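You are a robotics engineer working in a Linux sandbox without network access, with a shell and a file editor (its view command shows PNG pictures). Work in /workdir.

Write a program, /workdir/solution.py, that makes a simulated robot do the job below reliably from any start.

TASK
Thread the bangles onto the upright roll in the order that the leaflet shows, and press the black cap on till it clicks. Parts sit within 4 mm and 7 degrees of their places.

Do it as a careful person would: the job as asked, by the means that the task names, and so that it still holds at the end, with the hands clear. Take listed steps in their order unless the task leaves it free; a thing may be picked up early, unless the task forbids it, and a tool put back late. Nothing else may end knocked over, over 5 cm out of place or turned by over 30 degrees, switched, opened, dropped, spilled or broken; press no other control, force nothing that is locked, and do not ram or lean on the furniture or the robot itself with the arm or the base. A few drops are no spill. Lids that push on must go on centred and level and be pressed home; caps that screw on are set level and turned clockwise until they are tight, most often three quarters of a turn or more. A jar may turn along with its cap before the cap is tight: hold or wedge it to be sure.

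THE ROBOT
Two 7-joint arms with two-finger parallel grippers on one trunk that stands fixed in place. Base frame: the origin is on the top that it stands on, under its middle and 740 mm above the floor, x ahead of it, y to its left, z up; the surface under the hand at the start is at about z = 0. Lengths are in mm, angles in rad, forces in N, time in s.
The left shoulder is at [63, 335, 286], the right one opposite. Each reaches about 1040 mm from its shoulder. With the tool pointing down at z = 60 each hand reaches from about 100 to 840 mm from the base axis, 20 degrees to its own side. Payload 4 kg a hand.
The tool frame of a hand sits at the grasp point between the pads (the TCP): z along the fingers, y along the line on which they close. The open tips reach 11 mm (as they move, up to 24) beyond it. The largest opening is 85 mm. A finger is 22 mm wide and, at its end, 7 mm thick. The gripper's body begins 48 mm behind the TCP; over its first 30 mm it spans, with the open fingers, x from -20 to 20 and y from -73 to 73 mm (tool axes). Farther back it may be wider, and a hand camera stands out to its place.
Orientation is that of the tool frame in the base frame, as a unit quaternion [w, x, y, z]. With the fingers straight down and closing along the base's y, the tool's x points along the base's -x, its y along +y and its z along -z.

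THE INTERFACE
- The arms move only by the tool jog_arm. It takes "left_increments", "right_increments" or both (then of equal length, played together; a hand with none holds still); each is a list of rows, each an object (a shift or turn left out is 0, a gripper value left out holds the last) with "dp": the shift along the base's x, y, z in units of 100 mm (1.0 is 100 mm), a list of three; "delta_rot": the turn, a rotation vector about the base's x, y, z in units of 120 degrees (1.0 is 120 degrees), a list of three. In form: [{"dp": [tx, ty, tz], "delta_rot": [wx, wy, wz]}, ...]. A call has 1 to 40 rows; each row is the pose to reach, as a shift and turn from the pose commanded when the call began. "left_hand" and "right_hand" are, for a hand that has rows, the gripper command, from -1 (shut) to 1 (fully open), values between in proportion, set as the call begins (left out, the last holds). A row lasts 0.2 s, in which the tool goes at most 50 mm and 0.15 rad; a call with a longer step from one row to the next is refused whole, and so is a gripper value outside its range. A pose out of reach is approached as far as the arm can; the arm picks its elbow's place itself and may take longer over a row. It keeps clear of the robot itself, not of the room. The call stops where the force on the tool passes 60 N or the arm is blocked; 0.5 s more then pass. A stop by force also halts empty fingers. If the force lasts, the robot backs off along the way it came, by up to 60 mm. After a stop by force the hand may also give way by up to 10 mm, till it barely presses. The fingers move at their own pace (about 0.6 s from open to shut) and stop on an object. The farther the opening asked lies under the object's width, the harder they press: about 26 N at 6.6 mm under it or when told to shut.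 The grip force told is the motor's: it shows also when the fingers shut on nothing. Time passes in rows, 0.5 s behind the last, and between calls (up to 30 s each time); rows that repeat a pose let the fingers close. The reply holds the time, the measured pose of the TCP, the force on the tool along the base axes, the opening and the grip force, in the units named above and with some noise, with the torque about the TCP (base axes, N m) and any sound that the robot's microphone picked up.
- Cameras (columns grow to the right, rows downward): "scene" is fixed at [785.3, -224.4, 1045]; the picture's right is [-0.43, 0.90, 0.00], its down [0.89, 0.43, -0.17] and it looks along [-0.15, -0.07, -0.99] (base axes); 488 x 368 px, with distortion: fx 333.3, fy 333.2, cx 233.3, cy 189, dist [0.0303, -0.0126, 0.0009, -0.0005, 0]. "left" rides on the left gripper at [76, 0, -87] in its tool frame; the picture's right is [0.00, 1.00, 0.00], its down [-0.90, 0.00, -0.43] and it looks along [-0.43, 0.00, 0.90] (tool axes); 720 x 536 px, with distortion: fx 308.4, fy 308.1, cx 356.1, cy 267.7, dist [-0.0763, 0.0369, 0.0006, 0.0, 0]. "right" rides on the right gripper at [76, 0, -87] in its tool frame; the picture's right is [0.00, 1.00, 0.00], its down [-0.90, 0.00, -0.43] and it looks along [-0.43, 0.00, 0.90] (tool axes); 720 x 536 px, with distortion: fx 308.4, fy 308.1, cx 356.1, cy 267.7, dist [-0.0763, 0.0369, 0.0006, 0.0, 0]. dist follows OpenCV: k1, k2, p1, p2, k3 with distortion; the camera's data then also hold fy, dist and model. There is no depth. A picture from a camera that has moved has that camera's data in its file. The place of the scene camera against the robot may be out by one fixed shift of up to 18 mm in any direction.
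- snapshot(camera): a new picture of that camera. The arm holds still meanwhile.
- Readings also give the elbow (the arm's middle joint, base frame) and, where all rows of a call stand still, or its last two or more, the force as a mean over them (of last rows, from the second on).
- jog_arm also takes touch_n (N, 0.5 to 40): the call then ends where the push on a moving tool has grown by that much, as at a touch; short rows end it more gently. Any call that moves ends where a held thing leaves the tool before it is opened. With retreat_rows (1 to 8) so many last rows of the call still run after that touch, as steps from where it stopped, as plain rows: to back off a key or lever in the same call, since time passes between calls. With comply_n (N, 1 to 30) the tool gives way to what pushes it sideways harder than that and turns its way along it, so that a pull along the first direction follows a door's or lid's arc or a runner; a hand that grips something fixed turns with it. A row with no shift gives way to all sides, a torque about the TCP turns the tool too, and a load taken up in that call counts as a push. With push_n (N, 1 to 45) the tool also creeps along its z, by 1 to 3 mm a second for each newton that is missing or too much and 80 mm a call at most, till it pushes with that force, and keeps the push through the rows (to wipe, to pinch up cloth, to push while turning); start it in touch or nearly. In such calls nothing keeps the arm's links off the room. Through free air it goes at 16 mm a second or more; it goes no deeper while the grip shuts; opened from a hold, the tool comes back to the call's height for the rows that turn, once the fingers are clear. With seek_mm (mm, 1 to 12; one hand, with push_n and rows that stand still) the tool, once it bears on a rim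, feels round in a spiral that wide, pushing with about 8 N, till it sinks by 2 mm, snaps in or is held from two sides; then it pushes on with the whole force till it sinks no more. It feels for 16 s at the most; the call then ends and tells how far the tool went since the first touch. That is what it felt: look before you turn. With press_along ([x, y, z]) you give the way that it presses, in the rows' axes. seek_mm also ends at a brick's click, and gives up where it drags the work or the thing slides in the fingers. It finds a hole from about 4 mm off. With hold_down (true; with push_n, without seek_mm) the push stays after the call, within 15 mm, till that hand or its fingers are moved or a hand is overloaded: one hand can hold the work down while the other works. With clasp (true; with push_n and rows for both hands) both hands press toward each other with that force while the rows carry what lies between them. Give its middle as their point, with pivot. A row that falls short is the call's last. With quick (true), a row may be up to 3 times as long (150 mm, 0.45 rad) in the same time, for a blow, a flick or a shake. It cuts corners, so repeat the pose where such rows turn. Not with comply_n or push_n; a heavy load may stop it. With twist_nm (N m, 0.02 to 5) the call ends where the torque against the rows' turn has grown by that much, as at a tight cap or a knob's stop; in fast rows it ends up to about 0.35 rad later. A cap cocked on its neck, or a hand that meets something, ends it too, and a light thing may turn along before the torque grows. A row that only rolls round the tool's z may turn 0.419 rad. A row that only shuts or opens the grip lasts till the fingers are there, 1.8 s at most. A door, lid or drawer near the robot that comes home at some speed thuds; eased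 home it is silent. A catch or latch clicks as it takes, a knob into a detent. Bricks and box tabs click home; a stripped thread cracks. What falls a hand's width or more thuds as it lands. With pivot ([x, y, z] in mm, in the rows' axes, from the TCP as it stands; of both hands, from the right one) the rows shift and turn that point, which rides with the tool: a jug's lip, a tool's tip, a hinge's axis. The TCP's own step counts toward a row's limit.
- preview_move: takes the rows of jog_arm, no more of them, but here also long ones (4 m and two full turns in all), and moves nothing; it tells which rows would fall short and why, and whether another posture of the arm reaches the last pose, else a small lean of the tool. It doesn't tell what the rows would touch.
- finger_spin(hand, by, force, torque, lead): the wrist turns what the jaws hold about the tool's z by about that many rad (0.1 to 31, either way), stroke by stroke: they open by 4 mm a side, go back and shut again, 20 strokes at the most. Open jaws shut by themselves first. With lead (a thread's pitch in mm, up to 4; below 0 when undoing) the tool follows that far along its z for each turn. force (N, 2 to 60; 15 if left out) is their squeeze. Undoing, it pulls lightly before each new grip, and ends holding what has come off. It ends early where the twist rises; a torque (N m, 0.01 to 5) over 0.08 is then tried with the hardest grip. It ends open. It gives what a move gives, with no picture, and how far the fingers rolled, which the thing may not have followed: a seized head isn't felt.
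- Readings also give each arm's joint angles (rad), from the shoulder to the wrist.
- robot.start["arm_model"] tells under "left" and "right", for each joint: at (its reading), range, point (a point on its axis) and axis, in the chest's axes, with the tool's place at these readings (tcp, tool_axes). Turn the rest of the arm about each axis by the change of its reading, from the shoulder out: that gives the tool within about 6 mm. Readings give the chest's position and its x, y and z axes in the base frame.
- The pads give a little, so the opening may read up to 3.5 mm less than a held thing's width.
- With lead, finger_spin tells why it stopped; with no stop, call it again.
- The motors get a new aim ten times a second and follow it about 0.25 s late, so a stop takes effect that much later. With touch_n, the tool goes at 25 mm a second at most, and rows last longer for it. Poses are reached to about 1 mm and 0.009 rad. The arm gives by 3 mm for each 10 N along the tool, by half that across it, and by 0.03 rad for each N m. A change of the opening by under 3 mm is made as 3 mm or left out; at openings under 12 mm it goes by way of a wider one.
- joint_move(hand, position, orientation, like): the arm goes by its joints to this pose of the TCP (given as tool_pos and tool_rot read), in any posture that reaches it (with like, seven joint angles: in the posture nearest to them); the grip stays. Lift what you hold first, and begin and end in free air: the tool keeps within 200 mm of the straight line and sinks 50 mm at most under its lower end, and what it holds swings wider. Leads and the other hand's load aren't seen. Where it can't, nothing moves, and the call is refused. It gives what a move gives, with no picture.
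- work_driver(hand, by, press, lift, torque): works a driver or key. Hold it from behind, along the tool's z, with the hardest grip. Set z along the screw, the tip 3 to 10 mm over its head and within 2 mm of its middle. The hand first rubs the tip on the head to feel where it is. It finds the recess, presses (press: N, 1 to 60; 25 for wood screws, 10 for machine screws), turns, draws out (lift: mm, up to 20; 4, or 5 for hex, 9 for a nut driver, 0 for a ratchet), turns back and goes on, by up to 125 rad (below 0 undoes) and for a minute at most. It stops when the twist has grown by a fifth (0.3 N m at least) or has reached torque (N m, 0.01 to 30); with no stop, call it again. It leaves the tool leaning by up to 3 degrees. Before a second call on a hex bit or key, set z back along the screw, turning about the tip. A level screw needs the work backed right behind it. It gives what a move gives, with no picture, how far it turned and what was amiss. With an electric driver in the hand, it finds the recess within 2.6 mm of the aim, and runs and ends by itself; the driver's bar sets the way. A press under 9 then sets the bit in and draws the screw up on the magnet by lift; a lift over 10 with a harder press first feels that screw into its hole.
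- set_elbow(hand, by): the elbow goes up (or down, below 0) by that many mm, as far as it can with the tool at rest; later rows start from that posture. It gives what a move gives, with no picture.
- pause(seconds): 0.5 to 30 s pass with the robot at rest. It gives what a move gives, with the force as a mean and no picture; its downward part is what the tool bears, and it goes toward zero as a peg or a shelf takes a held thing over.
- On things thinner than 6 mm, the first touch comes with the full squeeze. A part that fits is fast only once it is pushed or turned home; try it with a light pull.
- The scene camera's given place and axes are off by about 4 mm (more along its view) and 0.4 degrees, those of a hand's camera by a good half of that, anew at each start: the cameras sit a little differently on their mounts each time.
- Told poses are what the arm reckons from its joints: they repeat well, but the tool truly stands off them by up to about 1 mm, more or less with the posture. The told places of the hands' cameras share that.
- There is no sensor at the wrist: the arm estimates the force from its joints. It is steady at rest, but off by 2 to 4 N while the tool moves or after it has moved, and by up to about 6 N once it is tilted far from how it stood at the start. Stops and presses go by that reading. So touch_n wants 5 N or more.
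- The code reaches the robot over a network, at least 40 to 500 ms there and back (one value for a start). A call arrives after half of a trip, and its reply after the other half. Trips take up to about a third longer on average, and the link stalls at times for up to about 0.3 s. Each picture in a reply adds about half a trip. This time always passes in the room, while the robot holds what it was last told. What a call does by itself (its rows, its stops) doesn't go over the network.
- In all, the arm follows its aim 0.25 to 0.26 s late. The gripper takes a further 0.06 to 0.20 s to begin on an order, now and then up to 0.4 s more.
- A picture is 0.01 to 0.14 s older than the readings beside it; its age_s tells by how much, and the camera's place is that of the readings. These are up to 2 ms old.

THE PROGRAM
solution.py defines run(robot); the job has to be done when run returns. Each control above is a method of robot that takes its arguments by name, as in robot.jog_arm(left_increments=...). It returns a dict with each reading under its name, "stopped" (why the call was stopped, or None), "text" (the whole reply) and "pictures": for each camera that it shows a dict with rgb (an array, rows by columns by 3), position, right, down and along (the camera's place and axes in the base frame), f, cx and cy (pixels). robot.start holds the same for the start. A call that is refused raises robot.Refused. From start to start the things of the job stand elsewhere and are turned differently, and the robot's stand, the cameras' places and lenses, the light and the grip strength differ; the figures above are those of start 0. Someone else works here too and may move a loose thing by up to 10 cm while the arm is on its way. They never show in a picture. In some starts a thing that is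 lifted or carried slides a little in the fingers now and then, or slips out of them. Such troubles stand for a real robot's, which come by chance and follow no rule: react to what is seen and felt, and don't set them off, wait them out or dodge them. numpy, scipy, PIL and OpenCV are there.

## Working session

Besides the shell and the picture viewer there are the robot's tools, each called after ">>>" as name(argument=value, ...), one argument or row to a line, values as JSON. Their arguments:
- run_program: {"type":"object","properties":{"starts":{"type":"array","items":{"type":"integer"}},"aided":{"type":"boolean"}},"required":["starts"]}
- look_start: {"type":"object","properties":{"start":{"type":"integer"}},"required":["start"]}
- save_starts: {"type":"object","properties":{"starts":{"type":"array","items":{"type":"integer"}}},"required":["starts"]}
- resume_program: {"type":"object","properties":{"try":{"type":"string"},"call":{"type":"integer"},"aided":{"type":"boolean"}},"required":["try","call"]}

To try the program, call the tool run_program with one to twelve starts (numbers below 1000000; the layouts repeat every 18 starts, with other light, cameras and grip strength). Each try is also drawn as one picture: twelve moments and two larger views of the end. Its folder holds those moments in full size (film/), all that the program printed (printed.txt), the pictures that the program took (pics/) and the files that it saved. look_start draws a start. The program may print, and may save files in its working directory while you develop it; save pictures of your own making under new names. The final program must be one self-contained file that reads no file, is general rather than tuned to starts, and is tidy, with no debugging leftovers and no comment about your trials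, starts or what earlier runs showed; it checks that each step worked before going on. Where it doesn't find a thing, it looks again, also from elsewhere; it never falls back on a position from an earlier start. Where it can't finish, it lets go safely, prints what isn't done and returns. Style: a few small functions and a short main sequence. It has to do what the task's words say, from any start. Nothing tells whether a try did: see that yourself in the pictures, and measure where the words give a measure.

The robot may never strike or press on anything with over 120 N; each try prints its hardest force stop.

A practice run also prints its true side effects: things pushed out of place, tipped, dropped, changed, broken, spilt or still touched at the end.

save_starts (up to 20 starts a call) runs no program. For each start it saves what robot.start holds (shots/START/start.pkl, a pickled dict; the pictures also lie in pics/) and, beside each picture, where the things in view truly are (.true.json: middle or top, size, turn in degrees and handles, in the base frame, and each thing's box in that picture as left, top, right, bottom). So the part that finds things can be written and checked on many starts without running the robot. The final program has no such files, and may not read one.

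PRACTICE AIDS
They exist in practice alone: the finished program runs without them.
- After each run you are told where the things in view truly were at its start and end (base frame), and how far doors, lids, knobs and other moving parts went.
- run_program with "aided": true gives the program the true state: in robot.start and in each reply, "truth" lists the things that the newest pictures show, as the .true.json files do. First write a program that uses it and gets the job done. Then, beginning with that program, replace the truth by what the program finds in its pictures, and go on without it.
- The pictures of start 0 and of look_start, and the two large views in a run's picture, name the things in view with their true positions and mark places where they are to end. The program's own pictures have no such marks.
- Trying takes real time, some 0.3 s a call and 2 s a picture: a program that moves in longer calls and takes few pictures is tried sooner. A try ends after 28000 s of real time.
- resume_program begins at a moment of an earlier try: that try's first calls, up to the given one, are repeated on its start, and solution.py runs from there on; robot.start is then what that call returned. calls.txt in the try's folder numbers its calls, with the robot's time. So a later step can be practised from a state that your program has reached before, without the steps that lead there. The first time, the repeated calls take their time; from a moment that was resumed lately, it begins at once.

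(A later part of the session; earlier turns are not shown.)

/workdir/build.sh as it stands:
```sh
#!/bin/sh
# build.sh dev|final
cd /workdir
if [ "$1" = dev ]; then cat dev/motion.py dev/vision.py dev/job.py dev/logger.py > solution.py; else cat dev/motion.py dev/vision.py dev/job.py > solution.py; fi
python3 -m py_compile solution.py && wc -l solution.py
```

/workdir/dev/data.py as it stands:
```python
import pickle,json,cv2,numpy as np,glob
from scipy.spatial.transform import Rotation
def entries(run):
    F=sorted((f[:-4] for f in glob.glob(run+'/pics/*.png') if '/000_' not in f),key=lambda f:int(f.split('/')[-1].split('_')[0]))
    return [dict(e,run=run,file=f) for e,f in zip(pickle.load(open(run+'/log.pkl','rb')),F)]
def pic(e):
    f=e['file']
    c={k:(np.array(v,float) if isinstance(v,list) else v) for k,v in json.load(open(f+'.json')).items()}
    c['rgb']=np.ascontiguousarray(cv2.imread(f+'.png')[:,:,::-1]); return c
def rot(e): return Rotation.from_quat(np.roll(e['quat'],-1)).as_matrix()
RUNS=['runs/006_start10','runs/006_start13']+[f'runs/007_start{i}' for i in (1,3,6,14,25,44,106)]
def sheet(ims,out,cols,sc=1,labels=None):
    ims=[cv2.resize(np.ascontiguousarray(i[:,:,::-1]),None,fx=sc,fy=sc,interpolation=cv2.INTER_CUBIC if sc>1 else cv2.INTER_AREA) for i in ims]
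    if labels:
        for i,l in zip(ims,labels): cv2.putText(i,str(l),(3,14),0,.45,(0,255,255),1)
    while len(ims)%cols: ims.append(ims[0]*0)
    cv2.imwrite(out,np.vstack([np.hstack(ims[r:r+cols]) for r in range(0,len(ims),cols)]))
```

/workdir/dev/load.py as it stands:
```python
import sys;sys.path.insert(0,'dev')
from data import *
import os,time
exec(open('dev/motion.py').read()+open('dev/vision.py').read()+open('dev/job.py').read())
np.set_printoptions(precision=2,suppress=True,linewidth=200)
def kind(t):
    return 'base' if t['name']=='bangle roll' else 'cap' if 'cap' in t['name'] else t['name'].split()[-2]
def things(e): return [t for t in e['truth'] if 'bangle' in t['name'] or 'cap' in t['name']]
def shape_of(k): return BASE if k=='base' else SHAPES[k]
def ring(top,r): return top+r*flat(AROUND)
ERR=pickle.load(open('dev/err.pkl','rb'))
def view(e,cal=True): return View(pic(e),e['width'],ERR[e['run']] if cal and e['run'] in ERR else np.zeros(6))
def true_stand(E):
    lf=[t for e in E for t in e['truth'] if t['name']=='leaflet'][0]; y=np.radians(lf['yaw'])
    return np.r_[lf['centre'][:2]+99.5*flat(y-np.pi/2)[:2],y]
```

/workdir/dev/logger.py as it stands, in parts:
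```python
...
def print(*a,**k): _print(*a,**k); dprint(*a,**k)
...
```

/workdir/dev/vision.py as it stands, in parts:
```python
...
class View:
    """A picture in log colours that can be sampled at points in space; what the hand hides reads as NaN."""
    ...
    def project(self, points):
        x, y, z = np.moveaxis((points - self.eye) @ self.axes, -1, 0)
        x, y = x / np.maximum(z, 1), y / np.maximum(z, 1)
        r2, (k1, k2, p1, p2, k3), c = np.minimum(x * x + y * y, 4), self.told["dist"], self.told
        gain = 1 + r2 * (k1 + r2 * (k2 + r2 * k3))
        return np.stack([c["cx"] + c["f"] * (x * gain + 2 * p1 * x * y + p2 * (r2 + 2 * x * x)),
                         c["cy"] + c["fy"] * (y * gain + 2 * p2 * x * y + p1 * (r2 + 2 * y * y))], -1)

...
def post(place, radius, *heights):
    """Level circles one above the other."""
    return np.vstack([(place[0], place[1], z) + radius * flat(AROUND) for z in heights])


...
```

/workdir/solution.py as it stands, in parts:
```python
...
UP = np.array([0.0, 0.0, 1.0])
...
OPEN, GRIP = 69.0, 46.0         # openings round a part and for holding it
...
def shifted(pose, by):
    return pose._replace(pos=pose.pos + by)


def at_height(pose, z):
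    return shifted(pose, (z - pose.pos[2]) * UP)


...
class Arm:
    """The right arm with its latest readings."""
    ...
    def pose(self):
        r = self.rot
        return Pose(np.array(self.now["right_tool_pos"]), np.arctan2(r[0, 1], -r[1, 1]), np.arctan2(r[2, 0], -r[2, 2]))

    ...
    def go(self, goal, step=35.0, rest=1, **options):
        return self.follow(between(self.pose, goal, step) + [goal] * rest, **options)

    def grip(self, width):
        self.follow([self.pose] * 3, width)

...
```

```bash
cd /workdir && for d in runs/*/; do f=$d/dev.txt; [ -f $f ] || continue; grep -q "snap" $f || continue; echo -n "${d:5} "; awk '/PIC .* press_cap/{p=1} /is_on press_cap/{p=0} p&&/jog_a/{print}' $f | sed -E 's/ +#[0-9]+ jog_a t[0-9.]+ \[ *[-0-9.]+ +[-0-9.]+ +([-0-9.]+) *\] F \[ *[-0-9.]+ +[-0-9.]+ +([-0-9.]+) *\] w [0-9.]+/z\1 F\2/; s/stopped in row.*/T/; s/!! //; s/heard: //' | head -n -3 | tr '\n' '|'; echo; done 2>/dev/null | cut -c1-200; python3 - <<'E'
import pickle,glob
for f in sorted(glob.glob('/workdir/runs/0*/log.pkl')):
    L=pickle.load(open(f,'rb'))
    z=[(e['n'],[t['centre'][2] for t in e['truth'] if 'cap' in t['name']]) for e in L if e.get('truth') and 'press_cap' in e.get('tag','')]
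    if z: print(f[14:-8],z)
E
```

```text
007_start1/ 
007_start106/ 
007_start14/ 
007_start25/ 
007_start3/ 
007_start44/ 
008_start0/ z189.3 F0.5 T|z189.3 F4.7|z189.2 F8.|z189.2 F10.3|z189.1 F15.9|z189. F18.5|z188. F23.2 snap|
009_start11/ z190.5 F1.4 T|z190.4 F4.4|z190.3 F7.3|z190.2 F10.3|z189.2 F14.9 snap|
009_start12/ z190.6 F2.5 T|z190.5 F6.9|z190.4 F9.7|z190.4 F10.9|z190.3 F15.3|z190.2 F18.5|z190.1 F23.1|z189.2 F25.4 snap|
009_start2/ z190.8 F1.2 T|z190.7 F5.2|z190.6 F8.2|z190.5 F12.8|z189.5 F15. snap|
009_start4/ z190.3 F2.2 T|z190.2 F6.1|z190.2 F9.|z190.1 F14.|z190. F17.5|z190. F20.6|z189.9 F25.1|z188.9 F26.8 snap|
009_start5/ z190.9 F2. T|z190.8 F6.|z190.7 F9.1|z190.7 F12.1|z190.6 F17.|z189.7 F18.9 snap|
009_start7/ z190.5 F2.8 T|z190.4 F6.4|z190.5 F9.3|z190.4 F12.5|z189.3 F15.9 snap|
009_start8/ z190.8 F1.1 T|z190.7 F4.8|z190.6 F7.7|z190.5 F12.4|z190.5 F15.2|z190.3 F18.6|z189.5 F22.6 snap|
009_start9/ z190.6 F2.6 T|z190.5 F5.7|z190.5 F9.|z190.4 F11.9|z190.3 F16.6|z189.4 F18.8 snap|
010_start1/ z190.8 F1.6 T|z190.7 F5.8|z190.6 F9.4|z190.5 F13.4|z190.4 F19.3|z190.4 F21.6|z189.4 F25. snap|
010_start14/ z190.5 F2.3 T|z190.4 F6.8|z190.4 F9.9|z190.3 F13.2|z190.2 F18.2|z190.1 F21.5|z189.4 F24.9 snap|
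010_start15/ z190.4 F1.5 T|z190.3 F5.3|z190.2 F8.8|z190.2 F12.|z190.1 F16.8|z190. F19.9|z189. F22.8 snap|
010_start25/ z190.6 F1.4 T|z190.5 F5.6|z190.4 F9.3|z190.3 F14.1|z190.3 F17.6|z190.2 F20.6|z189.4 F24.7 snap|
010_start3/ z189.7 F2.1 T|z189.6 F6.1|z189.6 F9.1|z189.5 F12.|z189.4 F16.6|z189.3 F19.3|z188.3 F23.5 snap|
010_start44/ z190.5 F2.2 T|z190.4 F6.|z190.3 F9.4|z190.3 F12.3|z190.2 F17.3|z190.1 F19.9|z189.2 F24.2 snap|
010_start6/ z191.2 F2.4 T|z191.1 F6.4|z191. F8.8|z190.9 F11.9|z190. F15.4 snap|
014_start34/ z190.1 F-0.6 T|z190. F3.3|z190. F6.4|z189.9 F8.6|z189.8 F13.3|z189.7 F16.2|z188.9 F19.9 snap|
015_start41/ 
016_start28/ z189.1 F0.2 T|z189.1 F4.|z189. F7.2|z188.9 F10.1|z188.8 F14.9|z188.7 F17.7|z187.9 F21. snap|
016_start56/ z190.2 F1.3 T|z190.1 F4.8|z190. F8.|z189.9 F11.2|z189. F14.6 snap|
016_start69/ z190.7 F0. T|z190.6 F4.2|z190.6 F7.5|z190.5 F11.7|z190.4 F16.7|z190.4 F19.3|z189.4 F23.2 snap|
016_start72/ z190.8 F-1.7 T|z190.7 F2.6|z190.6 F6.4|z190.5 F8.7|z190.3 F13.5|z189.5 F17.7 snap|
017_start31/ z190.3 F4.4 snap T|
008_start0 [(275, [160.0]), (286, [158.0])]
009_start11 [(325, [160.0]), (334, [158.0])]
009_start12 [(259, [160.0]), (271, [158.0])]
009_start2 [(259, [160.0]), (268, [158.0])]
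009_start4 [(272, [160.0]), (284, [158.0])]
009_start5 [(263, [160.0]), (273, [158.0])]
009_start7 [(263, [160.0]), (272, [158.0])]
009_start8 [(259, [160.0]), (270, [158.0])]
009_start9 [(259, [160.0]), (269, [158.0])]
010_start1 [(259, [160.0]), (270, [158.0])]
010_start14 [(266, [160.0]), (277, [158.0])]
010_start15 [(259, [160.0]), (270, [158.0])]
010_start25 [(276, [160.0]), (287, [158.0])]
010_start3 [(284, [160.0]), (295, [158.0])]
010_start44 [(263, [160.0]), (274, [158.0])]
010_start6 [(259, [160.0]), (268, [158.0])]
014_start34 [(65, [160.0]), (76, [158.0])]
016_start28 [(773, [160.0]), (784, [158.0])]
016_start56 [(317, [160.0]), (326, [158.0])]
016_start69 [(416, [160.0]), (427, [158.0])]
016_start72 [(309, [160.0]), (319, [158.0])]
017_start31 [(389, [160.0]), (394, [160.0])]
```

```bash
cd /workdir && tail -12 runs/017_start31/calls.txt | cut -c1-400; grep -h "snap" runs/009_start2/calls.txt | cut -c1-400 | tail -3;  grep -rh "heard" runs/009_start2/dev.txt runs/007_start106/dev.txt | cut -c1-300; ls runs/017_start31/film; python3 - <<'E'
import pickle
for r in ('017_start31','009_start2'):
    L=pickle.load(open(f'/workdir/runs/{r}/log.pkl','rb'))
    for e in L[-3:]:
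        print(r,e['n'],[t for t in e['truth'] if 'cap' in t['name']])
E
```

```text
384 788.2 s jog_arm
385 789.4 s jog_arm
386 791.7 s jog_arm
387 791.9 s snapshot
388 794.7 s jog_arm
389 794.9 s snapshot
390 797.1 s jog_arm
391 798.3 s jog_arm
392 799.5 s jog_arm
393 801.8 s jog_arm
394 801.9 s snapshot
395 805.0 s jog_arm
257 505.9 s snapshot
259 510.5 s snapshot
268 522.9 s snapshot
  #264 jog_a t517.2 [ 612.1 -419.9  189.5] F [-4.  -0.5 15. ] w 0.0 !! heard: snap
  #36 jog_a t71.2 [ 600.2 -424.1  174.7] F [ 0.3  1.8 -0.9] w 70.0 q [-0.1  0.7  0.1  1.3 -0.1  1.1  0.1] !! heard: thud
  #257 jog_a t416.0 [ 597.1 -424.6  176.7] F [-2.8  1.2 -0.9] w 55.3 q [-0.2  0.4 -0.   1.9 -0.   0.3  0. ] !! heard: snap stopped in row 2 (right hand): the force on the tool changed by as much as was asked; the commanded pose now l
00_0s.png
01_30s.png
02_70s.png
03_110s.png
04_142s.png
05_187s.png
06_241s.png
07_300s.png
08_374s.png
09_529s.png
10_657s.png
11_805s.png
017_start31 387 [{'name': 'black roll cap', 'centre': [569.0, -392.0, 160.0], 'size': [56.0, 56.0, 14.0], 'yaw': -5.0, 'tilt': 0, 'foot_top_z': [153.0, 167.0]}]
017_start31 389 [{'name': 'black roll cap', 'centre': [569.0, -392.0, 160.0], 'size': [56.0, 56.0, 14.0], 'yaw': -5.0, 'tilt': 0, 'foot_top_z': [153.0, 167.0]}]
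017_start31 394 [{'name': 'black roll cap', 'centre': [569.0, -392.0, 160.0], 'size': [56.0, 56.0, 14.0], 'yaw': -5.0, 'tilt': 0, 'foot_top_z': [153.0, 167.0]}]
009_start2 257 [{'name': 'black roll cap', 'centre': [611.0, -419.0, 160.0], 'size': [56.0, 56.0, 14.0], 'yaw': -79.0, 'tilt': 0, 'foot_top_z': [153.0, 167.0]}]
009_start2 259 [{'name': 'black roll cap', 'centre': [611.0, -419.0, 160.0], 'size': [56.0, 56.0, 14.0], 'yaw': -79.0, 'tilt': 0, 'foot_top_z': [153.0, 167.0]}]
009_start2 268 [{'name': 'black roll cap', 'centre': [611.0, -419.0, 158.0], 'size': [56.0, 56.0, 14.0], 'yaw': -79.0, 'tilt': 0, 'foot_top_z': [151.0, 165.0]}]
```

View /workdir/runs/017_start31/film.png

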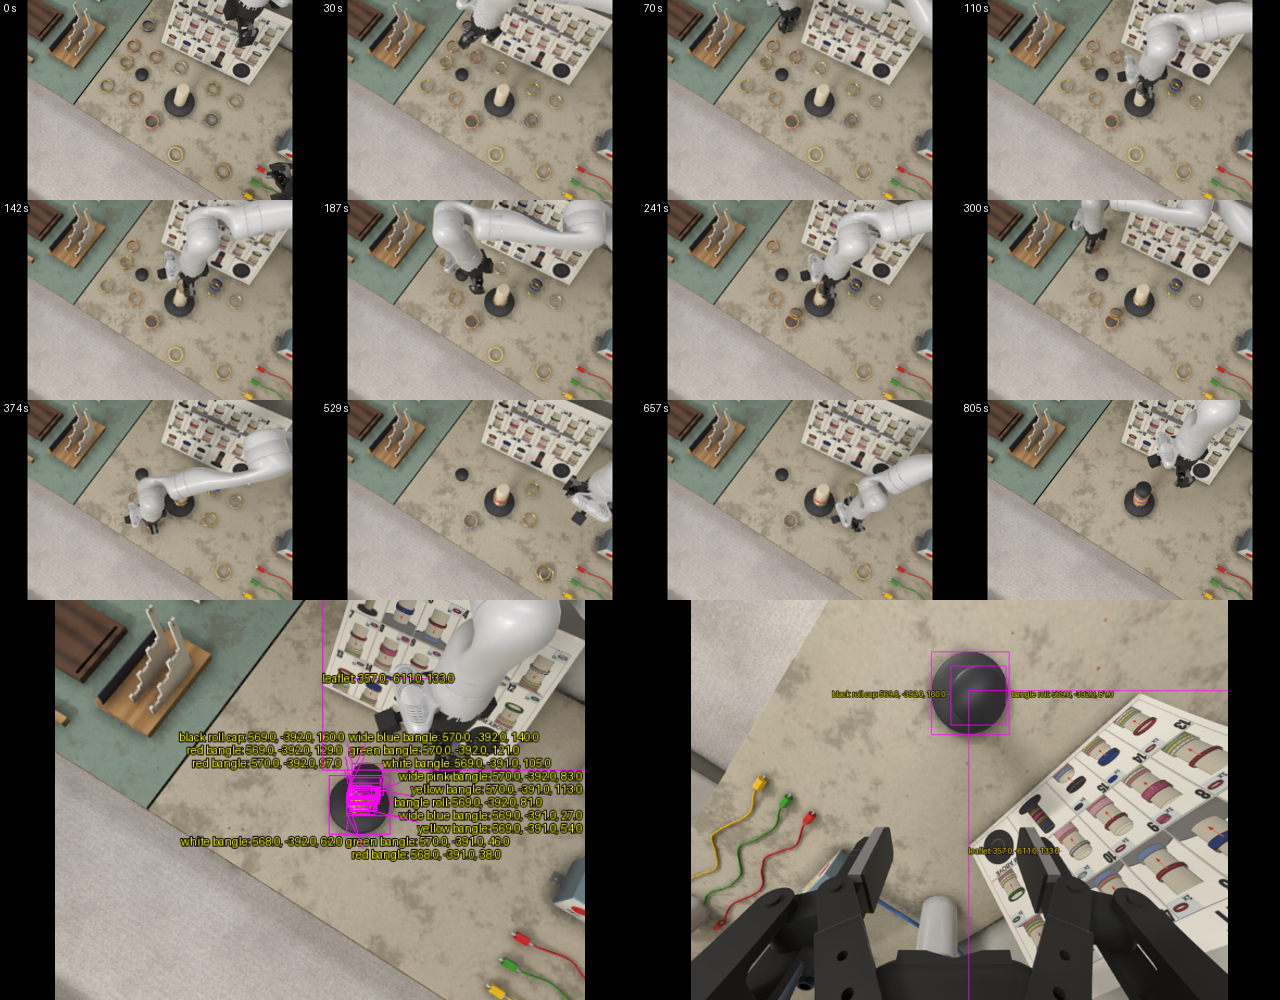

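```bash
cd /workdir && ./build.sh dev && cat >> solution.py <<'E'

def _run(robot):
    arm=Arm(robot); top=arm.pose
    print('start',arm.pose.pos,arm.now['right_force'])
    for k in range(16):
        arm.go(shifted(arm.pose,-2.5*UP),rest=2)
        print(arm.pose.pos,arm.now['right_force'],'snap' in arm.now['text'],[t['foot_top_z'] for t in arm.now.get('truth') or [] if 'cap' in t['name']])
        if arm.now['right_force'][2]>46: break
    arm.go(shifted(top,40*UP)); arm.grip(OPEN)
    r=robot.snapshot(camera='right'); print([t for t in r['truth'] if 'cap' in t['name']])
E
```

```text
958 solution.py
```

>>> resume_program(
  try="017_start31",
  call=390,
  aided=true,
)

```text
start 31: the program ran to its end; ended at 814 s after 15 calls; force stops 0; side effects: none; picture: runs/018_start31/film.png
truly, at the start (base frame, mm): bangle roll middle [569.0, -392.0, 81.0], turned 142.0 degrees; wide blue bangle middle [464.0, -289.0, 7.0], turned -154.0 degrees; red bangle middle [744.0, -447.0, 4.0], turned -133.0 degrees; green bangle middle [848.0, -528.0, 4.0], turned 13.0 degrees; yellow bangle middle [637.0, -190.0, 4.0], turned -12.0 degrees; white bangle middle [344.0, -343.0, 4.0], turned -157.0 degrees; red bangle middle [619.0, -613.0, 4.0], turned 95.0 degrees; wide pink bangle middle [699.0, -335.0, 10.0], turned -21.0 degrees; red bangle middle [701.0, -687.0, 4.0], turned -133.0 degrees; white bangle middle [525.0, -541.0, 4.0], turned 4.0 degrees; yellow bangle middle [747.0, -615.0, 4.0], turned 125.0 degrees; green bangle middle [417.0, -416.0, 4.0], turned -138.0 degrees; red bangle middle [478.0, -88.0, 4.0], turned -128.0 degrees; wide blue bangle middle [616.0, -771.0, 7.0], turned 49.0 degrees; black roll cap middle [693.0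, -545.0, 7.0], turned -17.0 degrees; leaflet middle [357.0, -611.0, 133.0], turned 138.0 degrees
truly, at the end (base frame, mm): bangle roll middle [570.0, -392.0, 81.0], turned 142.0 degrees; wide blue bangle middle [570.0, -391.0, 27.0], turned -168.0 degrees; red bangle middle [570.0, -392.0, 97.0], turned -130.0 degrees; green bangle middle [571.0, -392.0, 46.0], turned 27.0 degrees; yellow bangle middle [571.0, -391.0, 113.0], turned -86.0 degrees; white bangle middle [570.0, -391.0, 105.0], turned -56.0 degrees; red bangle middle [568.0, -391.0, 38.0], turned 119.0 degrees; wide pink bangle middle [571.0, -392.0, 83.0], turned -27.0 degrees; red bangle middle [570.0, -393.0, 69.0], turned -106.0 degrees; white bangle middle [568.0, -392.0, 62.0], turned 24.0 degrees; yellow bangle middle [569.0, -391.0, 54.0], turned 138.0 degrees; green bangle middle [570.0, -392.0, 121.0], turned -130.0 degrees; red bangle middle [570.0, -392.0, 129.0], turned -166.0 degrees; wide blue bangle middle [570.0, -392.0, 140.0], turned 6.0 degrees; black roll cap middle [570.0, -392.0, 160.0], turned -5.0 degrees; leaflet middle [357.0, -611.0, 133.0], turned 138.0 degrees
start [ 569.5 -392.9  190.4] [-2.8, 3.3, 4.4]
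[ 569.6 -393.   190.4] [-3.9, 3.3, 8.2] False [[153.0, 167.0]]
[ 569.6 -393.2  190.4] [-4.8, 3.6, 11.4] False [[152.0, 167.0]]
[ 569.7 -393.   190.3] [-5.8, 3.5, 15.4] False [[152.0, 167.0]]
[ 569.7 -393.   190.3] [-6.8, 3.6, 18.6] False [[152.0, 167.0]]
[ 569.7 -393.   190.3] [-8.3, 3.8, 23.7] False [[152.0, 167.0]]
[ 569.8 -393.   190.3] [-9.4, 4.0, 27.0] False [[152.0, 167.0]]
[ 569.9 -393.3  190.3] [-11.5, 3.9, 30.4] False [[152.0, 167.0]]
[ 569.8 -393.1  190.2] [-9.0, 2.2, 34.6] False [[152.0, 167.0]]
[ 570.  -393.1  190.2] [-11.9, 2.5, 38.4] False [[152.0, 167.0]]
[ 570.1 -393.1  190.2] [-11.6, 2.3, 42.3] False [[152.0, 167.0]]
[ 570.2 -393.1  190.1] [-12.6, 2.2, 45.7] False [[152.0, 167.0]]
[ 570.2 -393.3  190.1] [-14.1, 2.4, 50.5] False [[152.0, 167.0]]
[{'name': 'black roll cap', 'centre': [570.0, -392.0, 160.0], 'size': [56.0, 56.0, 14.0], 'yaw': -5.0, 'tilt': 0, 'foot_top_z': [153.0, 167.0]}]
```

```bash
cd /workdir && grep -n -A12 "heard: snap" runs/007_start106/dev.txt | cut -c1-200; ./build.sh dev && cat >> solution.py <<'E'

def _run(robot):
    arm=Arm(robot); top=arm.pose
    def show(tag): print(tag,arm.pose.pos,arm.now['right_force'],arm.width,[l for l in arm.now['text'].split('\n') if 'heard' in l],[(t['name'][:11],t['foot_top_z']) for t in arm.now.get('truth') or [] if 'roll' in t['name']])
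    arm.go(shifted(top,20*UP)); arm.grip(OPEN); arm.go(at_height(top,174),touch_n=7); show('down'); arm.grip(GRIP); show('grip')
    for k in range(5):
        arm.go(shifted(arm.pose,2.5*UP),rest=2); show('pull')
    arm.go(at_height(top,174),touch_n=7); arm.grip(OPEN); arm.go(shifted(top,40*UP)); show('end')
E
```

```text
263:  #257 jog_a t416.0 [ 597.1 -424.6  176.7] F [-2.8  1.2 -0.9] w 55.3 q [-0.2  0.4 -0.   1.9 -0.   0.3  0. ] !! heard: snap stopped in row 2 (right hand): the force on the tool changed by as much a
264-  #258 jog_a t417.4 [ 598.1 -424.3  177.1] F [-1.1  2.4 -1. ] w 72.4 q [-0.2  0.4 -0.   1.9 -0.   0.4  0. ]
265-  #259 jog_a t419.0 [ 597.7 -423.7  245.8] F [-0.6  1.8 -0.1] w 72.4 q [-0.2  0.3  0.   1.8 -0.   0.6  0. ]
266-  #261 jog_a t421.6 [ 599.7 -424.6  204.8] F [-0.9  2.2 -0.3] w 0.0 q [-0.2  0.6  0.   1.3 -0.   1.2  0. ]
267-  #262 jog_a t423.5 [ 599.9 -424.3  190.3] F [-0.4  2.   2. ] w 0.0 q [-0.2  0.7  0.   1.3 -0.   1.2  0. ] !! stopped in row 1 (right hand): the force on the tool changed by as much as was asked; 
268-  #263 jog_a t424.9 [ 599.9 -424.3  190.3] F [-1.5  2.2  5.8] w 0.0 q [-0.2  0.7  0.   1.3 -0.   1.2  0. ]
269-  #264 jog_a t426.3 [ 599.9 -424.3  190.2] F [-2.9  2.5 10.4] w 0.0 q [-0.2  0.7  0.   1.3 -0.   1.2  0. ]
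270-  #265 jog_a t427.8 [ 599.9 -424.3  190.2] F [-4.2  2.8 15. ] w 0.0 q [-0.2  0.7  0.   1.3 -0.   1.2  0. ]
271-  #266 jog_a t429.2 [ 599.9 -424.3  190.2] F [-5.8  3.  19.7] w 0.0 q [-0.2  0.7  0.   1.3 -0.   1.2  0. ]
272-  #267 jog_a t430.6 [ 600.  -424.3  190.2] F [-7.4  3.2 24.3] w 0.0 q [-0.2  0.7  0.   1.3 -0.   1.2  0. ]
273-  #268 jog_a t431.9 [ 600.  -424.5  190.1] F [-9.3  3.7 27.9] w 0.0 q [-0.2  0.7  0.   1.3 -0.   1.2  0. ]
274-  #269 jog_a t433.3 [ 600.2 -424.4  190.1] F [-10.7   4.6  32.4] w 0.0 q [-0.2  0.7  0.   1.3 -0.   1.2  0. ]
275-  #270 jog_a t434.7 [ 600.3 -424.4  190.1] F [-12.2   4.8  37. ] w 0.0 q [-0.2  0.7  0.   1.3 -0.   1.2  0. ]
958 solution.py
```

>>> resume_program(
  try="017_start31",
  call=390,
  aided=true,
)

```text
start 31: the program ran to its end; ended at 813 s after 12 calls; force stops 0; side effects: none; picture: runs/019_start31/film.png
truly, at the start (base frame, mm): bangle roll middle [569.0, -392.0, 81.0], turned 142.0 degrees; wide blue bangle middle [464.0, -289.0, 7.0], turned -154.0 degrees; red bangle middle [744.0, -447.0, 4.0], turned -133.0 degrees; green bangle middle [848.0, -528.0, 4.0], turned 13.0 degrees; yellow bangle middle [637.0, -190.0, 4.0], turned -12.0 degrees; white bangle middle [344.0, -343.0, 4.0], turned -157.0 degrees; red bangle middle [619.0, -613.0, 4.0], turned 95.0 degrees; wide pink bangle middle [699.0, -335.0, 10.0], turned -21.0 degrees; red bangle middle [701.0, -687.0, 4.0], turned -133.0 degrees; white bangle middle [525.0, -541.0, 4.0], turned 4.0 degrees; yellow bangle middle [747.0, -615.0, 4.0], turned 125.0 degrees; green bangle middle [417.0, -416.0, 4.0], turned -138.0 degrees; red bangle middle [478.0, -88.0, 4.0], turned -128.0 degrees; wide blue bangle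 middle [616.0, -771.0, 7.0], turned 49.0 degrees; black roll cap middle [693.0, -545.0, 7.0], turned -17.0 degrees; leaflet middle [357.0, -611.0, 133.0], turned 138.0 degrees
truly, at the end (base frame, mm): bangle roll middle [569.0, -391.0, 81.0], turned 142.0 degrees; wide blue bangle middle [570.0, -391.0, 27.0], turned -168.0 degrees; red bangle middle [570.0, -391.0, 97.0], turned -130.0 degrees; green bangle middle [570.0, -391.0, 46.0], turned 27.0 degrees; yellow bangle middle [570.0, -391.0, 113.0], turned -86.0 degrees; white bangle middle [570.0, -390.0, 105.0], turned -56.0 degrees; red bangle middle [568.0, -390.0, 38.0], turned 119.0 degrees; wide pink bangle middle [570.0, -391.0, 83.0], turned -27.0 degrees; red bangle middle [569.0, -392.0, 69.0], turned -106.0 degrees; white bangle middle [568.0, -391.0, 62.0], turned 24.0 degrees; yellow bangle middle [569.0, -390.0, 54.0], turned 138.0 degrees; green bangle middle [570.0, -391.0, 121.0], turned -130.0 degrees; red bangle middle [570.0, -391.0, 129.0], turned -166.0 degrees; wide blue bangle middle [570.0, -391.0, 140.0], turned 6.0 degrees; black roll cap middle [570.0, -391.0, 160.0], turned -5.0 degrees; leaflet middle [357.0, -611.0, 133.0], turned 138.0 degrees
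down [ 569.6 -392.6  173.4] [2.2, 2.3, 2.3] 68.9 [] [('bangle roll', [0.0, 161.0]), ('black roll ', [153.0, 167.0])]
grip [ 569.7 -392.6  173.9] [2.5, 2.7, 2.5] 55.9 [] [('bangle roll', [0.0, 161.0]), ('black roll ', [153.0, 167.0])]
pull [ 569.6 -392.6  173.9] [3.9, 3.1, -3.6] 55.9 [] [('bangle roll', [0.0, 161.0]), ('black roll ', [153.0, 167.0])]
pull [ 569.7 -392.6  175.1] [-0.7, 1.5, -10.4] 55.9 [] [('bangle roll', [0.0, 164.0]), ('black roll ', [153.0, 168.0])]
pull [ 569.8 -392.4  177.8] [0.1, 1.8, -12.3] 55.9 [] [('bangle roll', [3.0, 166.0]), ('black roll ', [156.0, 171.0])]
pull [ 569.4 -392.6  183.5] [-0.3, 1.6, -10.4] 55.9 [] [('bangle roll', [9.0, 171.0]), ('black roll ', [162.0, 176.0])]
pull [ 569.4 -392.6  185.5] [-0.6, 1.6, -11.9] 55.9 [] [('bangle roll', [10.0, 174.0]), ('black roll ', [164.0, 179.0])]
end [ 569.5 -392.9  231. ] [0.1, 0.4, -0.6] 68.9 [] [('bangle roll', [0.0, 161.0]), ('black roll ', [153.0, 167.0])]
```

```bash
cd /workdir; sed -n '434,545p' runs/017_start23/dev.txt | grep -v note_roll | cut -c1-230
```

```text
set_down STAGED nest [ 559.5 -534.    16. ] [('green bangle', [560.0, -533.0, 12.0], 0), ('red bangle', [553.0, -539.0, 4.0], 0)]
  #218 jog_a t483.6 [ 645.1 -480.   214.2] F [ 1.1 -1.1 -2.2] w 69.6
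  #219 PIC 66 slanting_look is_on put_on
note -> [green[ 555. -533.]m2.1] 
stack_top -> 117.5 
is_on -> False 
find -> green[ 555. -533.]m2.1 
  #220 jog_a t487.2 [ 555.7 -533.5  215.4] F [ 1.1  0.6 -2.7] w 69.6
  #221 PIC 67 hover pick put_on
note -> [green[ 558. -533.]m1.1 cap[ 730. -536.]m11.0] 
  #222 jog_a t489.2 [ 557.9 -533.4  215.5] F [0.7 0.5 0. ] w 69.6
  #223 jog_a t496.2 [ 558.5 -533.    60.9] F [-0.4 -0.5 -0.8] w 69.6
  #224 PIC 68 hover pick put_on
note -> [green[ 553. -540.]m2.8] 
leaning_near -> None err [ 0.3 -1.1  0. ] tilt 0
  #225 jog_a t500.6 [ 553.1 -539.4   61.1] F [-0.6  0.3 -1.2] w 69.6
  #226 jog_a t503.1 [ 553.9 -539.5   23.1] F [0.8 0.8 1.3] w 70.0
  #227 jog_a t505.2 [ 556.6 -540.7   29.9] F [0.3 1.7 3.1] w 46.8 !! stopped in row 3 (right hand): the held thing left the tool; the commanded pose is now the measured one
  #228 jog_a t506.9 [ 555.9 -542.    27.9] F [ 1.3 -0.2 -1.7] w 69.2
  #229 jog_a t509.0 [ 555.4 -541.8  215.6] F [-0.2 -0.7 -1.1] w 69.2
pick -> None 
find -> green[ 553. -540.]m2.8 
  #230 jog_a t511.2 [ 553.8 -539.9  215.1] F [ 0.8  1.3 -1.5] w 69.2
  #231 PIC 69 hover pick put_on
note -> [green[ 555. -535.]m1.7] 
  #232 jog_a t513.0 [ 555.  -535.3  214.4] F [-0.1 -0.3 -1.2] w 69.2
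  #233 jog_a t520.0 [ 554.8 -534.4   61.3] F [ 1.2  1.  -1.4] w 69.2
  #234 PIC 70 hover pick put_on
note -> [green[ 552. -547.]m0.9] 
leaning_near -> Fit([ 559.2 -534.8   14.7] n[14.5 21.8 96.5] s0.42) err [-0.4 -1.7 -1.2] tilt 16
  #235 jog_a t529.6 [ 558.2 -536.6   71. ] F [ 1.2  1.3 -3.5] w 69.2
  #236 jog_a t530.5 [ 558.3 -536.7   71. ] F [ 1.2  1.3 -3.5] w 69.2
  #237 jog_a t533.0 [ 557.8 -536.6   30.9] F [-1.5 -0.1 -1.6] w 69.2
  #238 jog_a t534.2 [ 557.8 -536.6   31. ] F [-1.7  0.2 -1.3] w 55.2
  #239 jog_a t539.7 [ 559.2 -543.    51.1] F [ 0.5  0.1 -3.7] w 55.2
  #240 jog_a t541.7 [ 558.8 -542.8   30. ] F [ 0.5  1.5 -1.1] w 55.2 !! stopped in row 1 (right hand): the force on the tool changed by as much as was asked; the commanded pose now lies on the row's lin
  #241 jog_a t543.0 [ 558.9 -542.8   30. ] F [ 0.6  1.5 -1.8] w 69.2
  #242 jog_a t545.1 [ 558.3 -542.8  215.3] F [-0.5  0.4 -1.7] w 69.2
  #243 PIC 71 set_down lay_flat pick
note -> [blue[ 554. -537.]m0.1] 
set_down -> None 
lay_flat -> None 
  #244 jog_a t547.1 [ 558.3 -542.7  215.2] F [-0.4  0.4 -1.3] w 69.2
  #245 jog_a t548.1 [ 557.7 -542.8  235. ] F [ 0.4  0.1 -2.4] w 69.2
pick -> None 
find -> blue[ 554. -537.]m0.1 
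  #246 jog_a t550.3 [ 554.8 -537.3  215.2] F [-2.3  0.6 -1.4] w 69.2
  #247 PIC 72 hover pick put_on
note -> [blue[ 552. -548.]m0.0 cap[ 731. -535.]m11.0 blue[ 573. -334.]m2.9] 
  #248 jog_a t552.1 [ 551.7 -547.8  214.6] F [0.1 0.7 0.1] w 69.2
  #249 jog_a t559.0 [ 551.6 -547.6   62.1] F [-1.4 -0.2 -3. ] w 69.2
  #250 PIC 73 hover pick put_on
note -> [red[ 551. -547.]m1.1] 
leaning_near -> Fit([ 553.6 -536.6   14.2] n[ 0.3 -3.5 99.9] s0.44) err [-0.4 -0.4 -1.8] tilt 0
  #251 jog_a t566.7 [ 553.5 -536.5   69.7] F [-1.3  0.4 -1.8] w 69.2
  #252 jog_a t567.6 [ 553.6 -536.5   70. ] F [-1.3  0.4 -1.8] w 69.2
  #253 jog_a t570.1 [ 552.9 -536.2   30. ] F [-1.2  0.7 -1.6] w 69.2
  #254 jog_a t571.9 [ 553.8 -535.8   30.6] F [-0.2  0.1 -1.5] w 55.2
  #255 jog_a t575.8 [ 553.6 -538.1   51.1] F [ 0.2  1.6 -0.5] w 55.2
  #256 jog_a t577.8 [ 555.5 -537.4   30.4] F [ 0.  -0.8 -0.9] w 55.2 !! stopped in row 2 (right hand): the force on the tool changed by as much as was asked; the commanded pose now lies on the row's lin
  #257 jog_a t579.0 [ 555.5 -537.4   30.4] F [ 0.1 -1.  -1.5] w 69.2
  #258 jog_a t581.3 [ 555.2 -537.6  215. ] F [-0.7 -0.4 -0.7] w 69.2
  #259 PIC 74 set_down lay_flat pick
note -> [yellow[ 551. -547.]m0.2 cap[ 730. -536.]m11.0 blue[ 573. -333.]m3.5] 
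set_down -> None 
lay_flat -> None 
  #260 jog_a t583.3 [ 555.2 -537.6  214.7] F [-0.8 -0.5 -0.8] w 69.2
  #261 jog_a t584.4 [ 555.2 -537.4  234.7] F [-0.4  0.9 -2.2] w 69.2
pick -> None 
find -> yellow[ 551. -547.]m0.2 
  #262 jog_a t588.4 [ 551.8 -546.7  215.3] F [-1.5  1.  -1.6] w 69.2
  #263 PIC 75 hover pick put_on
note -> [blue[ 554. -543.]m0.0 cap[ 731. -536.]m11.0] 
  #264 jog_a t590.0 [ 554.3 -543.1  214.4] F [ 0.1 -0.1 -1.8] w 69.2
  #265 jog_a t597.0 [ 553.4 -543.3   61.8] F [ 0.2  1.1 -1.3] w 69.2
  #266 PIC 76 hover pick put_on
note -> [green[ 552. -544.]m3.4] 
leaning_near -> Fit([ 555.8 -539.3   15.1] n[  0.7   0.8 100. ] s0.42) err [-0.3 -1.4 -0.9] tilt 0
  #267 jog_a t607.0 [ 555.9 -539.5   70.6] F [-0.7  0.4 -1.4] w 69.2
  #268 jog_a t607.9 [ 556.  -539.5   71. ] F [-0.6  0.4 -1.5] w 69.2
  #269 jog_a t610.3 [ 555.8 -538.6   31.1] F [ 0.6 -0.4 -1.1] w 69.2
  #270 jog_a t611.6 [ 555.7 -538.7   31.2] F [ 0.2 -0.5 -1.1] w 55.2
  #271 jog_a t615.5 [ 554.  -538.1   50.9] F [-0.7  0.  -1.2] w 55.2
  #272 jog_a t617.5 [ 555.6 -538.3   30.9] F [-0.6  0.1 -1.6] w 54.7 !! stopped in row 2 (right hand): the force on the tool changed by as much as was asked; the commanded pose now lies on the row's lin
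  #273 jog_a t618.8 [ 555.6 -538.3   30.8] F [-0.7  0.1 -1.6] w 69.2
  #274 jog_a t621.7 [ 555.4 -537.9  215.2] F [-0.4  0.4 -1.6] w 69.2
  #275 PIC 77 set_down lay_flat pick
note -> [red[ 551. -547.]m0.2 cap[ 730. -536.]m11.0 blue[ 572. -334.]m3.4] 
set_down -> None 
lay_flat -> None 
  #276 jog_a t623.8 [ 556.  -537.6  214.5] F [ 0.1  2.1 -1.1] w 69.2
  #277 jog_a t624.8 [ 555.5 -537.8  234.6] F [-0.5  0.1 -2.7] w 69.2
pick -> None 
  #278 jog_a t627.5 [ 556.  -537.5  290.2] F [ 0.3  1.8 -1.9] w 69.2
  #279 PIC 78 seek find pick
note -> [pink[ 557. -539.]m0.0 cap[ 731. -536.]m11.0] 
  #280 jog_a t631.1 [ 639.6 -519.4  329.6] F [-0.2  0.2 -2. ] w 69.2
  #281 PIC 79 seek find pick
```

```bash
cd /workdir && sed -n '160,240p' runs/017_start49/dev.txt | grep -v note_roll | cut -c1-200
```

```text
put_on -> None 
===== green
find -> green[ 849. -527.]m5.2 
  #84 jog_a t178.1 [ 830.8 -522.4  215.3] F [0.4 1.7 0.4] w 69.1
  #85 PIC 27 hover pick put_on
note -> [green[ 849. -526.]m2.0 cap[ 694. -544.]m11.0] 
  #86 jog_a t179.4 [ 829.7 -521.4  214.9] F [1.2 1.  0.8] w 69.1
  #87 jog_a t186.2 [ 849.3 -526.2   64.5] F [-1.4 -0.2  0.5] w 69.1
  #88 PIC 28 hover pick put_on
note -> [green[ 913. -488.]m3.0] 
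leaning_near -> None err [-62.8 -38.2   0. ] tilt 0
  #89 jog_a t188.5 [ 849.3 -526.1   64.2] F [-1.5 -0.2  0.3] w 69.1
  #90 jog_a t190.2 [ 829.7 -521.7  214.7] F [ 0.7  1.4 -0.9] w 69.1
pick -> None 
find -> green[ 418. -415.]m4.4 
  #91 jog_a t194.1 [ 418.6 -414.3  215.4] F [-0.3  0.1  0.1] w 69.1
  #92 PIC 29 hover pick put_on
note -> [green[ 418. -415.]m2.7 red[479. -86.]m5.9 blue[ 533. -535.]m4.5 white[ 344. -342.]m4.1] 
  #93 jog_a t195.7 [ 416.8 -414.7  215.1] F [-0.5 -0.3  0.7] w 69.1
  #94 jog_a t202.6 [ 417.8 -414.3   61.2] F [ 1.4 -0.2  1.2] w 69.1
  #95 PIC 30 hover pick put_on
note -> [green[ 418. -415.]m7.2] 
leaning_near -> None err [ 0.7 -0.2  0. ] tilt 0
  #96 jog_a t205.8 [ 418.5 -416.    61.3] F [1.4 0.1 0.8] w 69.1
  #97 jog_a t208.2 [ 417.3 -414.8   21.3] F [0.2 0.7 1.4] w 69.1
  #98 jog_a t209.3 [ 417.4 -414.8   21.6] F [0.2 0.  1.3] w 55.0
pick -> Fit([ 0.4  0.3 13.6] n[  -0.2    0.4 -100. ] s0.40) 
  #99 jog_a t214.5 [ 656.1 -150.7   57.1] F [-0.7 -0.6  1.4] w 55.0
  #100 jog_a t216.0 [ 654.9 -150.9   37.6] F [-0.2 -1.6  1.2] w 55.0
  #101 jog_a t217.2 [ 654.8 -150.6   37.7] F [ 0.6 -1.1  0. ] w 69.4 !! heard: thud
  #102 jog_a t219.1 [ 654.3 -150.5  216. ] F [ 0.5 -0.8  0.4] w 69.4
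  #103 PIC 31 put_on run run
set_down STAGED low [ 655.8 -150.7   16. ] []
  #104 jog_a t222.0 [ 639.5 -420.4  214.4] F [-1.  -0.9  1.3] w 69.4
  #105 PIC 32 slanting_look is_on put_on
note -> [yellow[ 638. -188.]m5.4 pink[ 700. -334.]m5.6 blue[ 528. -534.]m6.0] 
stack_top -> 42.5 
is_on -> False 
find -> green[ 913. -488.]m3.0 
  #106 jog_a t225.6 [ 889.9 -483.7  214.3] F [0.6 1.4 0.8] w 69.4
  #107 PIC 33 hover pick put_on
note -> [green[ 913. -488.]m2.0] 
  #108 jog_a t227.2 [ 890.7 -483.9  215.6] F [ 0.   1.7 -0.1] w 69.4
  #109 jog_a t234.2 [ 909.7 -487.3   63.8] F [-1.   1.3  1.2] w 69.4
  #110 PIC 34 hover pick put_on
note -> [green[ 913. -488.]m3.4] 
leaning_near -> None 
  #111 jog_a t238.3 [ 909.8 -487.4   64. ] F [-1.   1.3  1.2] w 69.4
  #112 jog_a t240.8 [ 910.  -487.8   23.9] F [0.2 0.2 0.5] w 69.4
  #113 jog_a t242.3 [ 910.1 -487.8   25.5] F [ 1.1 -0.4  2. ] w 56.0
pick -> Fit([-6.5 -0.3 16.5] n[ 49.7  -0.  -86.8] s0.45) 
  #114 jog_a t246.6 [ 567.4 -390.9  215.5] F [ 1.4  1.2 -1.1] w 56.0
  #115 PIC 35 thread thread put_on
in_hand -> Fit([-6.4  0.3 17. ] n[ 53.   -1.6 -84.8] s0.50) 
  #116 jog_a t249.2 [ 567.5 -390.5  290.2] F [ 0.3 -0.5  0.2] w 56.0
  #117 PIC 36 seek find_roll thread
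find_roll -> None 
  #118 jog_a t251.8 [ 567.  -390.2  217.2] F [ 0.9  0.2 -0.3] w 56.0
  #119 PIC 37 thread thread put_on
in_hand -> Fit([-6.2  0.6 16.8] n[ 53.2  -0.6 -84.7] s0.50) 
  #120 jog_a t253.1 [ 566.2 -389.3  193.7] F [ 1.6  1.2 -0.2] w 56.0
  #121 jog_a t256.1 [ 566.6 -390.1  138.6] F [0.6 1.4 0.4] w 56.0
  #122 PIC 38 lower thread thread
lower -> True 
  #123 jog_a t257.5 [ 566.7 -390.2  138.8] F [0.6 1.4 0.6] w 69.1
  #124 jog_a t258.8 [ 566.3 -390.3  215.3] F [-0.2  1.4 -1.5] w 69.1
  #125 jog_a t261.9 [ 640.1 -417.6  214.6] F [ 0.1 -0.7  0.9] w 69.1
  #126 PIC 39 slanting_look is_on put_on
```

```bash
cd /workdir && ls shots | tr '\n' ' '; ls shots/0 shots/0/pics | head -20; python3 - <<'E'
import json,glob,numpy as np
for s in range(18):
    T={}
    for f in glob.glob(f'/workdir/shots/{s}/**/*.true.json',recursive=True):
        J=json.load(open(f)); J=J if isinstance(J,list) else J.get('things',J)
        for t in J:
            c=t.get('centre') or t.get('top'); T[(t['name'],tuple(c))]=t
    P=np.array([c[:2] for (n,c) in T if ('bangle' in n or 'roll cap' in n) and n!='bangle roll'])
    O=[(n,np.array(c[:2]),T[n,c].get('size')) for (n,c) in T if 'bangle' not in n and 'roll cap' not in n and n!='leaflet']
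    M=np.array([(a+b)/2 for a in P for b in P if 1<np.linalg.norm(a-b)<200])
    d=np.linalg.norm(M[:,None]-P,axis=-1).min(1); R=[np.array(c[:2]) for (n,c) in T if n=='bangle roll']
    free=M[(d>69)&(np.linalg.norm(M-R[0],axis=1)>104)] if R else M
    near=min(((np.linalg.norm(M-c,axis=1).min().round(),np.linalg.norm(P-c,axis=1).min().round(),n,sz) for n,c,sz in O),default=None)
    print(s,len(P),len(free)//2,near)
E
```

```text
0 1 10 11 12 13 14 15 16 17 2 3 4 5 6 7 8 9 shots/0:
pics
start.pkl

shots/0/pics:
000_left.json
000_left.png
000_left.true.json
000_right.json
000_right.png
000_right.true.json
000_scene.json
000_scene.png
000_scene.true.json
0 14 2 None
1 14 7 None
2 14 13 None
3 14 11 None
4 14 16 None
5 14 10 None
6 14 11 None
7 14 12 None
8 14 9 None
9 14 9 None
10 14 7 None
11 14 10 None
12 14 6 None
13 14 7 None
14 14 9 None
15 14 5 None
16 14 9 None
17 14 13 None
```

```bash
cd /workdir && cat > /tmp/m.py <<'E'
exec(open('dev/load.py').read())
import json,glob
ims=[]
for s in range(18):
    T={}
    for f in glob.glob(f'/workdir/shots/{s}/**/*.true.json',recursive=True):
        J=json.load(open(f)); J=J if isinstance(J,list) else J.get('things',J)
        for t in J:
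            c=t.get('centre') or t.get('top'); T[(t['name'],tuple(c))]=t
    P=np.array([c[:2] for (n,c) in T if ('bangle' in n or 'roll cap' in n) and n!='bangle roll'])
    M=np.array([(a+b)/2 for a in P for b in P if 1<np.linalg.norm(a-b)<200])
    d=np.linalg.norm(M[:,None]-P,axis=-1).min(1); R=[np.array(c[:2]) for (n,c) in T if n=='bangle roll']
    free=M[(d>69)&(np.linalg.norm(M-R[0],axis=1)>104)]
    p=pickle.load(open(f'shots/{s}/start.pkl','rb'))['pictures']['scene']; v=View(p,np.inf,np.zeros(6)); im=p['rgb'].copy()
    for m in free: cv2.polylines(im,[v.project(post(m,28,0)).astype(np.int32)],True,(255,0,255),1)
    c=v.project(np.r_[P.mean(0),0]).astype(int); im=np.pad(im,((150,150),(150,150),(0,0)))[c[1]+150-130:c[1]+150+130,c[0]+150-140:c[0]+150+140]
    ims.append(im)
cv2.imwrite('v/mid.png',np.vstack([np.hstack(ims[k:k+6]) for k in (0,6,12)])[...,::-1])
E
OMP_NUM_THREADS=1 python3 /tmp/m.py
```

```text
(no output)
```

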